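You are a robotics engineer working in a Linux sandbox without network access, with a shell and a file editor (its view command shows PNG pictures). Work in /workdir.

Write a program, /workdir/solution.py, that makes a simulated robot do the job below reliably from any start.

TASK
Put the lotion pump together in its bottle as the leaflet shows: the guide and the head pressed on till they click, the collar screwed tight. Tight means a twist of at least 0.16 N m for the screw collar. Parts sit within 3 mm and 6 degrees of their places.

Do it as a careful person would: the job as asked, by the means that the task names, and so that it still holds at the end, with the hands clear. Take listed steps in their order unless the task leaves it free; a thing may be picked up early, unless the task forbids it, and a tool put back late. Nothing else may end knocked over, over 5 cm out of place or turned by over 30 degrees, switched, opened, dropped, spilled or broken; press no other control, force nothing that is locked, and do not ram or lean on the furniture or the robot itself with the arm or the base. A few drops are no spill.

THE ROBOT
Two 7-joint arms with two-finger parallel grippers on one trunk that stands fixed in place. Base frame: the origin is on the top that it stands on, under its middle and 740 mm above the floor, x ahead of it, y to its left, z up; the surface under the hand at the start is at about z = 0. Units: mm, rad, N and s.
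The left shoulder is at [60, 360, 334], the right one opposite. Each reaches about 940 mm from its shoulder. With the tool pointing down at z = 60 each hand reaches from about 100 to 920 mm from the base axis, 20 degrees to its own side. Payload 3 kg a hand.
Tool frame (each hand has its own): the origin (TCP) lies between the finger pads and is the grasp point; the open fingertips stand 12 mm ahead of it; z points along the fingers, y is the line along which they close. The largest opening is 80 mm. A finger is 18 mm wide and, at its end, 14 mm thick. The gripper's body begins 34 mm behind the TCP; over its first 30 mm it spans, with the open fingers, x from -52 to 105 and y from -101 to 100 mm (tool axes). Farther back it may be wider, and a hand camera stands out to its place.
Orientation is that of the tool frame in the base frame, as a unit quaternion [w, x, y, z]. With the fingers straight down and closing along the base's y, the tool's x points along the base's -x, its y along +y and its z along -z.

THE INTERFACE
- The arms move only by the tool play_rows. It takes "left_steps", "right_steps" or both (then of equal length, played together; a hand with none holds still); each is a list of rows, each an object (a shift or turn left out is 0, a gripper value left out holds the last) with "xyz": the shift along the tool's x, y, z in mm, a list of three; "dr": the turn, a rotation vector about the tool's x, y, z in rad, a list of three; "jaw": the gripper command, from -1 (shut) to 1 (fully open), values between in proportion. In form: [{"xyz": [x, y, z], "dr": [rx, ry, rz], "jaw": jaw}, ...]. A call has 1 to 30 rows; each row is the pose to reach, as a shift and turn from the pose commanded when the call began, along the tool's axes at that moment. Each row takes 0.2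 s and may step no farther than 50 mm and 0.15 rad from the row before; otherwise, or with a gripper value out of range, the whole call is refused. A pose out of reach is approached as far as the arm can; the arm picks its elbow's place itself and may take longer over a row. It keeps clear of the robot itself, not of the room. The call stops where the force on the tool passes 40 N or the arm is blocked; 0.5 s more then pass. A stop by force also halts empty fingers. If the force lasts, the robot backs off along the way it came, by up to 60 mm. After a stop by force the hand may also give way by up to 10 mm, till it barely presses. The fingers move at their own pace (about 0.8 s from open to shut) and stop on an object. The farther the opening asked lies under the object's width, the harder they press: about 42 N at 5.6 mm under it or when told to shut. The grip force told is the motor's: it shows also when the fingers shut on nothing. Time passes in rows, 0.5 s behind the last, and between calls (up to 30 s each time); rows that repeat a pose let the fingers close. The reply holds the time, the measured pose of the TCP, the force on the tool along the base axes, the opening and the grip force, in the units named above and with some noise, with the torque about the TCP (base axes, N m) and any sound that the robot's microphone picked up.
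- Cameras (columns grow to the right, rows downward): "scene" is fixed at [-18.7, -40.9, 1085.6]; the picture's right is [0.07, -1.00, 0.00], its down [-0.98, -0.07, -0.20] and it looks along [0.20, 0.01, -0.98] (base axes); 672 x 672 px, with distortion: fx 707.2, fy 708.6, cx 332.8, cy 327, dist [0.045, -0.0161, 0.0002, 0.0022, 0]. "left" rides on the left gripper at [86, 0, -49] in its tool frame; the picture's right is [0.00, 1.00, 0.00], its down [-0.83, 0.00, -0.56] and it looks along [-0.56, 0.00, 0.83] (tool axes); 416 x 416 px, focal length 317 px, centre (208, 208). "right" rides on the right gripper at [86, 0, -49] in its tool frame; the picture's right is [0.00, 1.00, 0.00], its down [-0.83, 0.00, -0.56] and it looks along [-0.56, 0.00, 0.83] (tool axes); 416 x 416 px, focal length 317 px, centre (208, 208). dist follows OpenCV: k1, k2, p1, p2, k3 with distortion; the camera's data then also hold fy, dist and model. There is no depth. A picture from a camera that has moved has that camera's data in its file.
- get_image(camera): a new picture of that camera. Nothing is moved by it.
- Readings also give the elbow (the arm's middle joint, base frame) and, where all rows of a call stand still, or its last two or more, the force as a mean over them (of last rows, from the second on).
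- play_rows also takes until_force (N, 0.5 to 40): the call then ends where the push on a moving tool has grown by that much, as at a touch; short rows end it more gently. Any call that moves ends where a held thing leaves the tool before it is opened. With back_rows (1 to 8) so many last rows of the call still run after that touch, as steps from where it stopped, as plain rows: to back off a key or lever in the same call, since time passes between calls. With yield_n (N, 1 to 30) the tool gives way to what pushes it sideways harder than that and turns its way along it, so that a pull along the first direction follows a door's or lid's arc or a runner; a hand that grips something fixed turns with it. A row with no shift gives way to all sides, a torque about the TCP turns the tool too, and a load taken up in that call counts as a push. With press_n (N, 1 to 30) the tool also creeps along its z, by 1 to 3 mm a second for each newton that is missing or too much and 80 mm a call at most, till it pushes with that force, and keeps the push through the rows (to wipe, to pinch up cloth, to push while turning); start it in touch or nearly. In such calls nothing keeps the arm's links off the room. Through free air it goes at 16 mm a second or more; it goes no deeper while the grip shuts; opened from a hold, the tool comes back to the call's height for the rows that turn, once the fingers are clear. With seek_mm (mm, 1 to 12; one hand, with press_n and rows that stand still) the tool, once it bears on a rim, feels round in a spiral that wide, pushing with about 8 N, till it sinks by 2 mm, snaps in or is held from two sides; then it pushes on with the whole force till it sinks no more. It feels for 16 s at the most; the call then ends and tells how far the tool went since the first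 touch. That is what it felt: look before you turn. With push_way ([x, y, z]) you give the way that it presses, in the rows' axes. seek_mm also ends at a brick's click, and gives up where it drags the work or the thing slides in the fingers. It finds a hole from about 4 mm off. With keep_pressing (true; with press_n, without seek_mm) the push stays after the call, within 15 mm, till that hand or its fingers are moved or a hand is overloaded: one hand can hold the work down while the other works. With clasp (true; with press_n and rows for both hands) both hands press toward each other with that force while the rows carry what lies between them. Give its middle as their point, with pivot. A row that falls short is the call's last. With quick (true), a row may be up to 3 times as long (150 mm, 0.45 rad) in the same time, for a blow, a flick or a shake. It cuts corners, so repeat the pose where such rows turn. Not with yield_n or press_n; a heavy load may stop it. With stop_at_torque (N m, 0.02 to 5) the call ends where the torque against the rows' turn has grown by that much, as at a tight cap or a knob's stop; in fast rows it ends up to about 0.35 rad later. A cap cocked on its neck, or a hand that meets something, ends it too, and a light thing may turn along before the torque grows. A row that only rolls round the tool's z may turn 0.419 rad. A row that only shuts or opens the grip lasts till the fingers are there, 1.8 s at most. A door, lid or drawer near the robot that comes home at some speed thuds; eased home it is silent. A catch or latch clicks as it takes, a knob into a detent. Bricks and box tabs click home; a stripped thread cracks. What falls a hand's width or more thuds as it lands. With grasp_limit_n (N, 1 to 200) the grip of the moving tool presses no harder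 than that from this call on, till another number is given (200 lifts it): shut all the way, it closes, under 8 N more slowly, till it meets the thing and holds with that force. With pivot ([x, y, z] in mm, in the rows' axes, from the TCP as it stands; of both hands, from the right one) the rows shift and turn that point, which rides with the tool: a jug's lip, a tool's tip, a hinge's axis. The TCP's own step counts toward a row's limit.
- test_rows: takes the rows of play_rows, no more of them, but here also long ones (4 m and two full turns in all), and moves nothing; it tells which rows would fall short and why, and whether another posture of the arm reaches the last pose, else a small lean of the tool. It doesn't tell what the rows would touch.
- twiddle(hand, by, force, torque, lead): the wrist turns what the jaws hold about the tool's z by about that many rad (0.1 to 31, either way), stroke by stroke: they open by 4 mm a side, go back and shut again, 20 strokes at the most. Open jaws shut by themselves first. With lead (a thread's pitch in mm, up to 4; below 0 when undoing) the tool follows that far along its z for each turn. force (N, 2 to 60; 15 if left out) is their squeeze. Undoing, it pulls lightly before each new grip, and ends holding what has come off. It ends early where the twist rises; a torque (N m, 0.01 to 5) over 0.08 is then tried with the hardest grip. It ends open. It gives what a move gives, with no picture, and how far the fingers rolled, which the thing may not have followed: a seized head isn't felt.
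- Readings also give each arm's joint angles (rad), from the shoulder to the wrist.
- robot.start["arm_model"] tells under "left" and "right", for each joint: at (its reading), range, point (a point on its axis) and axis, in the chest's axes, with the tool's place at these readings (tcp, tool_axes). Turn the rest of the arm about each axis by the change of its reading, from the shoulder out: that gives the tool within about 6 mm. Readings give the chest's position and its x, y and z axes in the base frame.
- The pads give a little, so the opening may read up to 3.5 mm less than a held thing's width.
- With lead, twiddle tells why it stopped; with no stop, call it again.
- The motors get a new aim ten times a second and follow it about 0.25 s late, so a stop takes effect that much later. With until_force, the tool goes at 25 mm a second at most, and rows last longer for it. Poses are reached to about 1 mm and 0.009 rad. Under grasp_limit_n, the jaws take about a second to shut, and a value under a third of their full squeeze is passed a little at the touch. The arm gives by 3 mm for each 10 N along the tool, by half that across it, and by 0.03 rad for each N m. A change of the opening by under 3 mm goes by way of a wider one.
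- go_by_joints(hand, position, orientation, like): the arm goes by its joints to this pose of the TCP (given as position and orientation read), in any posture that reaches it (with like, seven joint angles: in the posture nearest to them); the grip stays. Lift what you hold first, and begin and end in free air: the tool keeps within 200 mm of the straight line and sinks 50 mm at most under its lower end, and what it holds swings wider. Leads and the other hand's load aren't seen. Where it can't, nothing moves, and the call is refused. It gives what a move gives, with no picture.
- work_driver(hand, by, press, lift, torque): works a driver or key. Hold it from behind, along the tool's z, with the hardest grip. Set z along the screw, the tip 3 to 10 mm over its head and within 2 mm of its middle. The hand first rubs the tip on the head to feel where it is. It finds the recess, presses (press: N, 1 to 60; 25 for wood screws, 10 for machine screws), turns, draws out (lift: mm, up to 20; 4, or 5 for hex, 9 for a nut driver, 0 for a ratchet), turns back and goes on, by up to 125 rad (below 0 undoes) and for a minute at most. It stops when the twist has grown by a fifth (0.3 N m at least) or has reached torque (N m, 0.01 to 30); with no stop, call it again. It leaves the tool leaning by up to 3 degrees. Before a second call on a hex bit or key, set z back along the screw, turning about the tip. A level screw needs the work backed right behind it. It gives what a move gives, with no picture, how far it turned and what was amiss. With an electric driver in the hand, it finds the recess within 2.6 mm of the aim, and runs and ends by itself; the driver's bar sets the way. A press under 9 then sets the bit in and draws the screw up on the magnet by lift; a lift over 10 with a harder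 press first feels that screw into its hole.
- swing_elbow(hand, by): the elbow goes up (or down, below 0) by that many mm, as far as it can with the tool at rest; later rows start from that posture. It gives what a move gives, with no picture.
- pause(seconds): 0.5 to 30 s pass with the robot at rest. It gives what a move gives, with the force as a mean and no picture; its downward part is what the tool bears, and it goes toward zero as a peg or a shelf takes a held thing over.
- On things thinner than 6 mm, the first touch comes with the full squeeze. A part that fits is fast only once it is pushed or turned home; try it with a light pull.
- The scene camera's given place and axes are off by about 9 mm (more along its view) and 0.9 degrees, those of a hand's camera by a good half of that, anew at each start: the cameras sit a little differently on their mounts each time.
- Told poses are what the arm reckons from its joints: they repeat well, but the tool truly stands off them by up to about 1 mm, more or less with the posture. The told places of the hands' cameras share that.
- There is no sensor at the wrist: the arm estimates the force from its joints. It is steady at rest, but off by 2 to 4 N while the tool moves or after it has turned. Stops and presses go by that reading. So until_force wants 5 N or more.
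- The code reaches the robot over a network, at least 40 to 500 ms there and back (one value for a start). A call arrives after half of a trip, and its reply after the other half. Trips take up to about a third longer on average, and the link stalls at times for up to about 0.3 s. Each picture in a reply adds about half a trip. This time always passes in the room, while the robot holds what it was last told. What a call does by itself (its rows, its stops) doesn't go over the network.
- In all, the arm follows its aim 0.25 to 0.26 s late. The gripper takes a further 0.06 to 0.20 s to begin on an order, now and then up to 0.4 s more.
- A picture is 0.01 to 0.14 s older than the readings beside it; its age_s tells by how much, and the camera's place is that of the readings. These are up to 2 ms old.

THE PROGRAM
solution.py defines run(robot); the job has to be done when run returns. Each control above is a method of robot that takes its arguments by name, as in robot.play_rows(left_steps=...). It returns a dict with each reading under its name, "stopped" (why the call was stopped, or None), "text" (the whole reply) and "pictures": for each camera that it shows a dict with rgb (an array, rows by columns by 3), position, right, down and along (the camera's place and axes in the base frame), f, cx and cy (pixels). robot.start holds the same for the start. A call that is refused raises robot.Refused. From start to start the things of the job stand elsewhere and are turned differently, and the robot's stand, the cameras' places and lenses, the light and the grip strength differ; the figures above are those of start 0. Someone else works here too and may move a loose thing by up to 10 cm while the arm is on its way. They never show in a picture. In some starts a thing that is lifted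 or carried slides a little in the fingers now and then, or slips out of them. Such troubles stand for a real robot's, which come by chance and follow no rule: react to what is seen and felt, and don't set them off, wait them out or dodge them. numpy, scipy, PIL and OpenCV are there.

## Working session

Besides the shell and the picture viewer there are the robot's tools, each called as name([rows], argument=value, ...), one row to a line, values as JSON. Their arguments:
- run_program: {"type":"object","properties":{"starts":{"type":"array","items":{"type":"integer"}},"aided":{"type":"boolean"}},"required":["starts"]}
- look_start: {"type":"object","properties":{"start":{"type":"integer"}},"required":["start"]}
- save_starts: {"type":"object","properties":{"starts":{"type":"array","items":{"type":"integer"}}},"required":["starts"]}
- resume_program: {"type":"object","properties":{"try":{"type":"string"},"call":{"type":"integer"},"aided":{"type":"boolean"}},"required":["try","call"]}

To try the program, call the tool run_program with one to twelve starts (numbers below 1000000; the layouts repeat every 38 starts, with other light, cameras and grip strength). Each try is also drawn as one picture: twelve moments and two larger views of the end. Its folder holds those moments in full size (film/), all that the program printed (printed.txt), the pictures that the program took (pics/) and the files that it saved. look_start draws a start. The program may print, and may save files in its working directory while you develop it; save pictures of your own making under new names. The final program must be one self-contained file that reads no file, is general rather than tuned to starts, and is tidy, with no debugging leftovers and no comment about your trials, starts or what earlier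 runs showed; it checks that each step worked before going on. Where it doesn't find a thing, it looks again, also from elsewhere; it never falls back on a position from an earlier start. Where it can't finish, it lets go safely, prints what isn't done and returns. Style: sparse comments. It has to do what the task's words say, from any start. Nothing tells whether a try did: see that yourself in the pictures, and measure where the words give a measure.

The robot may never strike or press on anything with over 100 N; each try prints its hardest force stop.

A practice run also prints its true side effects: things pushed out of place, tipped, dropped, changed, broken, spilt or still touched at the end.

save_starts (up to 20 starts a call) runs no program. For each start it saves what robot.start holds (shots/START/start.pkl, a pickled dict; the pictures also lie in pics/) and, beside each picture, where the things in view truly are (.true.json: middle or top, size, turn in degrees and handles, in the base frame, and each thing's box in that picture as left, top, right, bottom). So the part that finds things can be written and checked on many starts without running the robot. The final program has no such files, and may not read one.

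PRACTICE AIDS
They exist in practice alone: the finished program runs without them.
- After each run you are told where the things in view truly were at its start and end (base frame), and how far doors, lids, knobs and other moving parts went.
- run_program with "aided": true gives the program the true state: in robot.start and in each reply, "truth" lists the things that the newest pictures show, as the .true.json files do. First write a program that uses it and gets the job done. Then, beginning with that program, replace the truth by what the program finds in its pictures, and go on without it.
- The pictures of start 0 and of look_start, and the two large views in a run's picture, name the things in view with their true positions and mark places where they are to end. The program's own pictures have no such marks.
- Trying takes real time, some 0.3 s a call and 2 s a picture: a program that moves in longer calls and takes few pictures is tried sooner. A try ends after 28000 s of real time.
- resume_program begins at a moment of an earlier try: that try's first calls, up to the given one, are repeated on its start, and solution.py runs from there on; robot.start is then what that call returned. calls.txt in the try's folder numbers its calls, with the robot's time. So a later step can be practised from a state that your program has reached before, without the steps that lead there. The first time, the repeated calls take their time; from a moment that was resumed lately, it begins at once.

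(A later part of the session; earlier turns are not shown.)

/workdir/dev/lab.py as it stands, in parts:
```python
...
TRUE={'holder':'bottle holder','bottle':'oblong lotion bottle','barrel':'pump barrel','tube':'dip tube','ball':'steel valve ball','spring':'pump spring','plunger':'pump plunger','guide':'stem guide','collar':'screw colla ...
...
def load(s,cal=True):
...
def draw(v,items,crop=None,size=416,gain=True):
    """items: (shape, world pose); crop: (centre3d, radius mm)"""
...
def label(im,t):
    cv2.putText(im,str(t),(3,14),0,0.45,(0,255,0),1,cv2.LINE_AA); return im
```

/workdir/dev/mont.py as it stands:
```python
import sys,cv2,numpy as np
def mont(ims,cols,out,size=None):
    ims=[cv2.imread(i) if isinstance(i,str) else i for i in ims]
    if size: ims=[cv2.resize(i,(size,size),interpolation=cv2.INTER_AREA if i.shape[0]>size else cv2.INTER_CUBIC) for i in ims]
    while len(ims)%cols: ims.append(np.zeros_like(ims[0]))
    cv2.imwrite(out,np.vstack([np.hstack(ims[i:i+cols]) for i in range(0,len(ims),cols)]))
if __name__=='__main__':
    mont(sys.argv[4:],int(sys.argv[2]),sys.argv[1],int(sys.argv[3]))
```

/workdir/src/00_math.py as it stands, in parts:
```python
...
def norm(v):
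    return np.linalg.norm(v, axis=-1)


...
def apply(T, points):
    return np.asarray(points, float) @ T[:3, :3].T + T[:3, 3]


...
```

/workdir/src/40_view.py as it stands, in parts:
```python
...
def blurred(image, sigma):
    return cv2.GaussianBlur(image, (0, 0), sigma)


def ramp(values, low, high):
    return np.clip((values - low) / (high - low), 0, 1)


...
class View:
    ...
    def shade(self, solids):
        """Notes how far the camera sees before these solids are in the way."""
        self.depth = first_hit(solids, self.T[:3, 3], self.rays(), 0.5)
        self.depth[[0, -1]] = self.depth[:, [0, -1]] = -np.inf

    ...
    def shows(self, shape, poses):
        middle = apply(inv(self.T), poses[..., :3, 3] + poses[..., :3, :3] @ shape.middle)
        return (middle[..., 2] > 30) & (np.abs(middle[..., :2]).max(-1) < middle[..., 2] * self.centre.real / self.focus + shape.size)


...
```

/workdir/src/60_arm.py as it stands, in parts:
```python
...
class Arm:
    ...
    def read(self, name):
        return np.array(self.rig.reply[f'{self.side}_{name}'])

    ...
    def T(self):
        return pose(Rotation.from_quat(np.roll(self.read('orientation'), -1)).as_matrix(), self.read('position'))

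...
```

```bash
cd /workdir/dev && ls && cat lab.py cal1.py ref.py par.sh
```

```text
base.py
cal1.py
cal2.py
collect.py
cover.py
crops.py
lab.py
m1.py
model.py
mont.py
par.sh
phys1.py
phys2.py
phys3.py
phys_base.py
probe.py
rect.py
rect2.py
rect3.py
ref.py
survey.py
survey.txt
survey2.py
t1.py
t2.py
t3.py
import sys,pickle,glob,time
sys.path.insert(0,'/workdir/dev')
from mont import mont
for f in sorted(glob.glob('/workdir/src/*.py')): exec(compile(open(f).read(),f,'exec'))
np.set_printoptions(precision=2,suppress=True,linewidth=200)
TRUE={'holder':'bottle holder','bottle':'oblong lotion bottle','barrel':'pump barrel','tube':'dip tube','ball':'steel valve ball','spring':'pump spring','plunger':'pump plunger','guide':'stem guide','collar':'screw collar','head':'pump head','leaflet':'lotion pump leaflet','small board':'small pump parts board','large board':'large pump parts board'}
SETS=[0,1,2,3,4,5,6,7,8,9,10,11,13,14,15,16,20,23,26,27,30,31,33,36,100,103]
class FakeArm:
    def __init__(s,side): s.side=side; s.mount=CAMERA.copy()
def load(s,cal=True):
    raw,truth=pickle.load(open(f'/workdir/data/{s}.pkl','rb'))
    arms={h:FakeArm(h) for h in('left','right')}
    if cal:
        try:
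            for h,m in pickle.load(open(f'/workdir/data/mount{s}.pkl','rb')).items(): arms[h].mount=m
        except FileNotFoundError: pass
    views=[]
    for x in raw:
        v=View(arms[x['side']],x['pic'],x['opening']); v.tag=x['tag']; v.truth={t['name']:t for t in x.get('truth') or []}; v.q=x.get('q'); views.append(v)
    first=dict(truth)
    for v in views[::-1]: first.update(v.truth)
    return arms,views,first
def true_pose(n,t):
    c=np.array(t['centre']); y=np.radians(t['yaw']); z=t['foot_top_z'][0]
    if n=='leaflet': return pose(about(2,y+np.pi/2),[c[0],c[1],0])@shift(-96.5)
    T=pose(about(2,y),[c[0],c[1],z])
    return T@shift(-20.5) if n=='head' else T
def draw(v,items,crop=None,size=416,gain=True):
    """items: (shape, world pose); crop: (centre3d, radius mm)"""
    im=v.rgb[...,::-1].astype(np.float32)
    c=v.centre; k=size/416
    if crop is not None:
        p=apply(inv(v.T),crop[0]); c=v.pixel(p); k=size/(2*crop[1]*v.focus/max(p[2],20))
    M=np.array([[k,0,size/2-k*c.real],[0,k,size/2-k*c.imag]])
    im=cv2.warpAffine(im,M,(size,size),flags=cv2.INTER_CUBIC)
    im=(255*(im/max(np.quantile(im,0.99),30)).clip(0,1)**0.7).astype(np.uint8).copy()
    for i,(sh,T) in enumerate(items):
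        _,px,n,l=(a[0] for a in v.trace(sh,(inv(v.T)@T)[None]))
        for p,nn,ll in zip(px,n,l):
            if ll>0:
                q=(p-c)*k+size/2*(1+1j); d=nn*1j*min(ll*k*0.25,4)
                cv2.line(im,(int((q-d).real*16),int((q-d).imag*16)),(int((q+d).real*16),int((q+d).imag*16)),[(0,0,255),(255,0,255),(0,255,255)][i%3],1,cv2.LINE_AA,4)
    return im
def label(im,t):
    cv2.putText(im,str(t),(3,14),0,0.45,(0,255,0),1,cv2.LINE_AA); return im
exec(open('/workdir/dev/lab.py').read())
Z=np.zeros(3)
for s in [int(a) for a in sys.argv[1:]]:
    arms,views,truth=load(s,False)
    for a in arms.values():
        V=[v for v in views if v.arm is a]; V=V[:2]+[v for v in V if 20<v.opening<30]
        m,b=climb(lambda M,blur:sum(match(finger_shape(v.opening),v.T@inv(M),[v],blur)[0] for v in V),np.array([CAMERA]*6),Z,[6,6,6,0,0,0],(4,4,3,2,2,1,1,1),150)
        a.mount=m[0]
    names=['holder','small board','large board']; P=[true_pose(n,truth[TRUE[n]]) for n in names]
    views=[v for v in views if all(norm(np.subtract(v.truth[TRUE[n]]['centre'],truth[TRUE[n]]['centre']))<2 for n in names if TRUE[n] in v.truth)]
    for v in views: v.shade(v.fingers+POST)
    for a in arms.values():
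        V=[v for v in views if v.arm is a and v.tag=='survey']
        m,b=climb(lambda M,blur:sum(match(SHAPES[n],v.T@M@inv(v.tool)@T,[v],blur)[0] for v in V for n,T in zip(names,P)),np.array([inv(a.mount)]*2),Z,[0.5,0.5,0.5,.01,.01,.01],(4,3,2,2,1,1))
        a.mount=inv(m[0])
    A=list(arms.values())
    pairs=[(i,k) for i,v in enumerate(views) for k in range(3) if v.shows(SHAPES[names[k]],P[k])]
    def sights(x):
        x=x.reshape(-1,6); M=nudged(inv(np.array([a.mount for a in A])),x[:2],Z); Q=nudged(np.array(P),x[2:5],Z); W=inv(nudged(np.array([v.tool for v in views]),x[5:],Z))
        return [(views[i],SHAPES[names[k]],M[A.index(views[i].arm)]@W[i]@Q[k],0.2) for i,k in pairs]
    t=time.time()
    x=settle(sights,np.array([[5,5,5,.02,.02,.02]]*2+[[.4,.4,0,0,0,.01]]*3+[[.5,.5,.5,0,0,0]]*len(views)).ravel(),(2.5,2,1,1)).reshape(-1,6)
    for a,d in zip(A,x): a.mount=inv(nudged(inv(a.mount),d,Z))
    print(s,x[0,:3],x[1,:3],'H',x[2,:2],'view sd',x[5:,:3].std(0),[round(float(np.divide(*match(SHAPES[n],nudged(T,d,Z)[None],views,0))[0]),2) for n,T,d in zip(names,P,x[2:])],[np.degrees(norm(turn_of(a.mount[:3,:3]@CAMERA[:3,:3].T))).round(1).item() for a in A],flush=True)
    pickle.dump({h:a.mount for h,a in arms.items()},open(f'data/mount{s}.pkl','wb'))
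exec(open('/workdir/dev/lab.py').read())
for s in [int(a) for a in sys.argv[1:]]:
    arms,views,truth=load(s); ref={}; out=[]
    for v in views: v.shade(v.fingers+POST+ARM_BASES)
    for n,tn in TRUE.items():
        if tn not in truth: continue
        t=truth[tn]; sh=SHAPES[n]; T=true_pose(n,t)
        V=[v for v in views if tn in v.truth and norm(np.subtract(v.truth[tn]['centre'],t['centre']))<2]
        if not V: continue
        def merit(P,blur):
            f,tot=match(sh,P,V,blur); return f-0.2*tot
        if t['tilt']>2 and n!='ball':
            Y=np.arange(0,6.28,0.15)
            R=about(2,Y)@about(0,np.radians(t['tilt']))
            if t['tilt']<40: R=R@about(2,np.radians(t['yaw'])-Y)
            P=pose(R,t['centre']-R@(sh.middle+[20.5*(n=='head'),0,0])); sp=np.array([3,3,3,.08,.08,.08])
            P=P[np.argsort(-merit(P,4))[:8]]
        else: P=np.array([T]*2); sp=np.array([1.5,1.5,0,0,0,.02*(sh.period>0)])
        if n=='leaflet': sp=np.array([6,6,3,.01,.03,.01]); P=np.array([T]*8)
        P,b=climb(merit,P,sh.middle,sp); T=P[0]
        x=settle(lambda x:[(v,sh,inv(v.T)@nudged(T,x,sh.middle),0.2) for v in V],sp); T=nudged(T,x,sh.middle)
        ref[n]=T; f,tot=match(sh,T[None],V,1)
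        out.append(f"{n[:4]} {f[0]/max(tot[0],1):.2f}"+(f"/{norm(T[:2,3]-true_pose(n,t)[:2,3]):.1f}" if t['tilt']<=2 else f"T{np.degrees(np.arccos(T[2,2].clip(-1,1))):.0f}/{t['tilt']}"))
    print(s,' '.join(out),flush=True); pickle.dump(ref,open(f'data/ref{s}.pkl','wb'))
#!/bin/bash
export OMP_NUM_THREADS=1 OPENBLAS_NUM_THREADS=1
python3 $1 0 1 2 3 4 5 6 7 8 9 10 11 > /tmp/a 2>&1 & python3 $1 13 14 15 16 20 23 26 27 30 31 33 36 > /tmp/b 2>&1; wait; cat /tmp/a /tmp/b
```

```bash
cd /workdir/dev && cat collect.py; ls ../data; du -sh ../data ../runs; df -h /workdir
```

```text
import pickle,time
CAMERA = pose(np.array([[0,1,0],[-0.827,0,-0.5623],[-0.5623,0,0.827]]).T,[85.9,0,-48.7])
class Rig:
    def __init__(s,robot):
        s.robot=robot; s.reply=robot.start; s.chance=np.random.default_rng(0)
        s.arms={h:Arm(s,h) for h in('left','right')}; s.views=[]; s.truth={}
    def call(s,name,**kw):
        try: s.reply=getattr(s.robot,name)(**kw)
        except s.robot.Refused as e: raise Trouble(str(e))
        return s.reply
    def shot(s,a,tag):
        o=s.robot.get_image(camera=a.side)
        s.views.append(dict(pic=o['pictures'][a.side],side=a.side,T=a.T,opening=a.opening,tag=tag,truth=o.get('truth'),q=a.q))
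        for t in o.get('truth',[]): s.truth[t['name']]=t
SURVEY=[((330,520,470),0.9,0.62),((450,400,470),0.0,0.55),((485,120,470),-0.2,0.45),((320,270,450),0.9,0.6),((290,50,430),-1.3,0.55),((140,140,440),-1.6,0.75),((200,60,420),-0.6,0.95)]
def run(robot):
    rig=Rig(robot); L,R=rig.arms['left'],rig.arms['right']
    unknown=[box(-100,800,-850,850,0,160),box(480,800,-700,200,0,275)]
    for a in (L,R):
        a.move(pose(DOWN,[min(a.T[0,3],650),a.T[1,3],400]),45)
    for a,b in((L,R),(R,L)): a.go(a.rest,ROOM+unknown+b.as_solids())
    for a,b in((L,R),(R,L)):
        S=ROOM+unknown+b.as_solids()
        for p,yaw,lean in SURVEY:
            Rr=about(2,yaw*a.outward)@about(1,lean)@DOWN
            T=pose(Rr,np.array(p)*[1,a.outward,1]-Rr@CAMERA[:3,3])
            q,c=a.plan([[T]],S,keep=8)
            if not np.isfinite(c[0]): print('no',a.side,p); continue
            a.go(q[0],S); rig.shot(a,'survey')
        a.grip(25); rig.shot(a,'fingers'); a.grip(80)
        a.go(a.rest,S)
    if CLOSE:
        W=[]
        for n,t in rig.truth.items():
            c=t['centre'];z=t['foot_top_z'][1];s=np.array(t['size'])/2
            if 'leaflet' in n: W+=placed(pose(about(2,np.radians(t['yaw']+90)),[c[0],c[1],0])@shift(-96),placed(pose(about(1,-np.radians(62))),[box(0,300,-212,212,-90,3)]))
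            elif t['tilt']>3: W.append(cylinder(norm(s),0,z,c[0],c[1]))
            else: W+=placed(pose(about(2,np.radians(t['yaw'])),[c[0],c[1],0]),[box(-s[0],s[0],-s[1],s[1],0,z)])
        jobs=[]
        def cands(a,b,t):
            c=np.array(t['centre']);S=ROOM+W+b.as_solids()
            yaw,lean,ex=np.array(list(itertools.product(np.arange(-3.1,3.1,0.31),(-0.25,0.05,0.35,0.85,1.1),(0,70,150)))).T
            Rr=about(2,yaw)@about(1,lean)@DOWN; dist=140+0.6*max(t['size'])+ex
            ray=-Rr@CAMERA[:3,2]; eye=c+ray*dist[:,None]
            q,cost=a.plan(pose(Rr,eye-Rr@CAMERA[:3,3])[:,None],S,margin=15)
            others=[w for w in W if norm(w[0][:2,3]-c[:2])>2]+POST
            sight=distance(others,c+ray[:,None]*np.linspace(20,140,13)[:,None]).min(-1)
            return q,cost+ex/150+np.clip((14-sight)/10,0,2),ray
        for n,t in list(rig.truth.items()):
            if any(k in n for k in('leaflet','board','holder')): continue
            jobs.append((n,'left' if cands(L,R,t)[1].min()<cands(R,L,t)[1].min() else 'right'))
        for a,b in((R,L),(L,R)):
            S=ROOM+W+b.as_solids()
            for n,h in jobs:
                if h!=a.side: continue
                prev=None
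                for k in range(2):
                    q,cost,ray=cands(a,b,rig.truth[n])
                    if prev is not None: cost[ray@prev>0.87]=np.inf
                    i=np.argmin(cost);prev=ray[i]
                    if not np.isfinite(cost[i]): print('no view',n,k); break
                    try: a.go(q[i],S); rig.shot(a,n)
                    except Trouble as e: print(n,str(e)[:30],a.side,a.q,q[i].round(2))
            a.go(a.rest,S)
    pickle.dump((rig.views,rig.truth),open('data.pkl','wb'))
0.pkl
1.pkl
10.pkl
100.pkl
103.pkl
11.pkl
13.pkl
14.pkl
15.pkl
16.pkl
2.pkl
20.pkl
23.pkl
26.pkl
27.pkl
3.pkl
30.pkl
31.pkl
33.pkl
36.pkl
4.pkl
5.pkl
6.pkl
7.pkl
8.pkl
9.pkl
mount0.pkl
mount1.pkl
mount10.pkl
mount11.pkl
mount13.pkl
mount14.pkl
mount15.pkl
mount16.pkl
mount2.pkl
mount20.pkl
mount23.pkl
mount26.pkl
mount27.pkl
mount3.pkl
mount30.pkl
mount31.pkl
mount33.pkl
mount36.pkl
mount4.pkl
mount5.pkl
mount6.pkl
mount7.pkl
mount8.pkl
mount9.pkl
ref0.pkl
ref1.pkl
ref10.pkl
ref11.pkl
ref13.pkl
ref14.pkl
ref15.pkl
ref16.pkl
ref2.pkl
ref20.pkl
ref23.pkl
ref26.pkl
ref27.pkl
ref3.pkl
ref30.pkl
ref31.pkl
ref33.pkl
ref36.pkl
ref4.pkl
ref5.pkl
ref6.pkl
ref7.pkl
ref8.pkl
ref9.pkl
429M	../data
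828M	../runs
Filesystem      Size  Used Avail Use% Mounted on
/dev/vda        252G  2.7G   79G   4% /
```

```bash
cd /workdir && cat dev/mont.py && cat > dev/ov.py <<'E'
exec(open('/workdir/dev/lab.py').read())
names=sys.argv[1].split(','); sets=[int(a) for a in sys.argv[2].split(',')]; plain=len(sys.argv)>3
ims=[]
for s in sets:
    arms,views,truth=load(s); ref=pickle.load(open(f'/workdir/data/ref{s}.pkl','rb'))
    for n in names:
        for v in views:
            if v.tag==TRUE[n]:
                sh=SHAPES[n]; v.shade(v.fingers)
                for items in ([[(sh,ref[n])]]+[[]]*plain):
                    ims.append(label(draw(v,items,(apply(ref[n],sh.middle),sh.size*1.15+3),300),f'{s} {n}'))
cv2.imwrite('/workdir/view/ov.png',np.vstack([np.hstack((ims[i:i+5]+[0*ims[0]]*5)[:5]) for i in range(0,len(ims),5)]))
E
python3 dev/ov.py ball,spring,head,guide,bottle 0,8 
```

```text
import sys,cv2,numpy as np
def mont(ims,cols,out,size=None):
    ims=[cv2.imread(i) if isinstance(i,str) else i for i in ims]
    if size: ims=[cv2.resize(i,(size,size),interpolation=cv2.INTER_AREA if i.shape[0]>size else cv2.INTER_CUBIC) for i in ims]
    while len(ims)%cols: ims.append(np.zeros_like(ims[0]))
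    cv2.imwrite(out,np.vstack([np.hstack(ims[i:i+cols]) for i in range(0,len(ims),cols)]))
if __name__=='__main__':
    mont(sys.argv[4:],int(sys.argv[2]),sys.argv[1],int(sys.argv[3]))
```

View /workdir/start0/pics/000_scene.png

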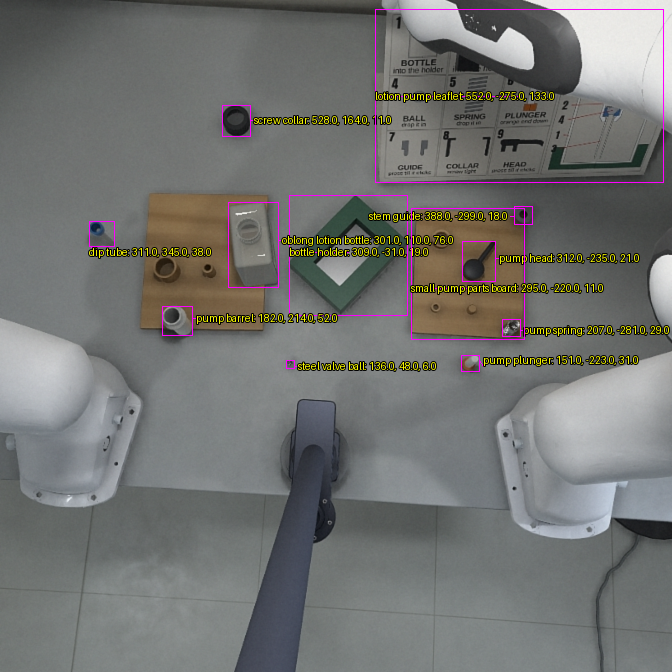

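View /workdir/view/ov.png

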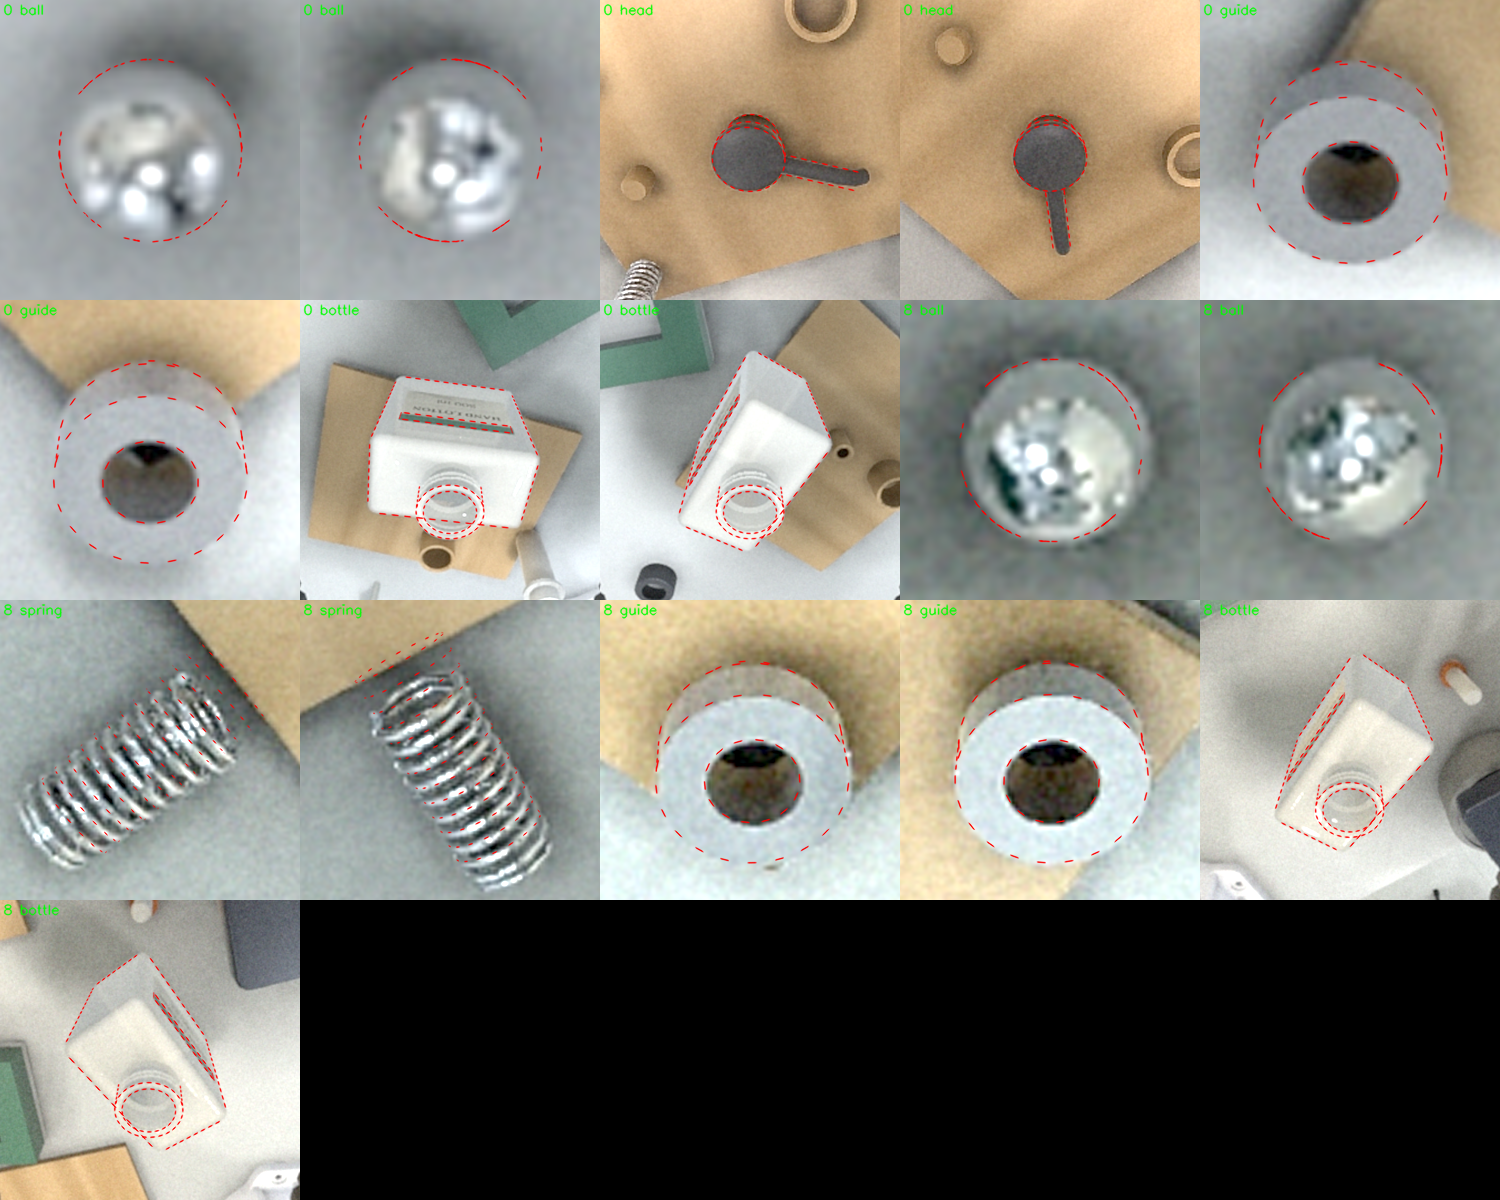

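```bash
cd /workdir && cat > dev/tex.py <<'E'
exec(open('/workdir/dev/lab.py').read())
n=sys.argv[1]; sets=[int(a) for a in sys.argv[2].split(',')]
ims=[]
disc=lambda k: cv2.getStructuringElement(cv2.MORPH_ELLIPSE,(k,k))
def tex(v):
    g=np.log(blurred(v.rgb.astype(np.float32),0.6)+8)[...,1:].mean(-1)
    t=np.minimum(cv2.morphologyEx(g,cv2.MORPH_CLOSE,disc(9))-cv2.morphologyEx(g,cv2.MORPH_OPEN,disc(9)),9)
    t2=cv2.morphologyEx(cv2.morphologyEx(g,cv2.MORPH_TOPHAT,disc(7)),cv2.MORPH_CLOSE,disc(11))
    return ramp(t,0.1,0.5),ramp(t2,0.08,0.35)
for s in sets:
    arms,views,truth=load(s); ref=pickle.load(open(f'/workdir/data/ref{s}.pkl','rb')); sh=SHAPES[n]
    V=[v for v in views if v.tag==TRUE[n]][:1]+sorted([v for v in views if v.tag=='survey' and v.shows(sh,ref[n])],key=lambda v:norm(v.T[:3,3]-ref[n][:3,3]))[:2]
    for v in V[:2]:
        crop=(apply(ref[n],sh.middle),sh.size*1.3+8)
        ims.append(label(draw(v,[],crop,128),f'{s}')); rgb=v.rgb
        for t in tex(v):
            v.rgb=np.dstack([t*255]*3); ims.append(draw(v,[],crop,128))
        v.rgb=rgb
mont(ims,12,'/workdir/view/ov.png')
E
python3 dev/tex.py spring 0,1,2,3,4,5,6,7,8,9,10,11,13,14,15,16,20,36 && cp view/ov.png view/ov1.png;  python3 dev/tex.py ball 0,1,2,3,4,5,6,7,8,9,10,11,13,14,15,16,20,36
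```

```text
(no output)
```

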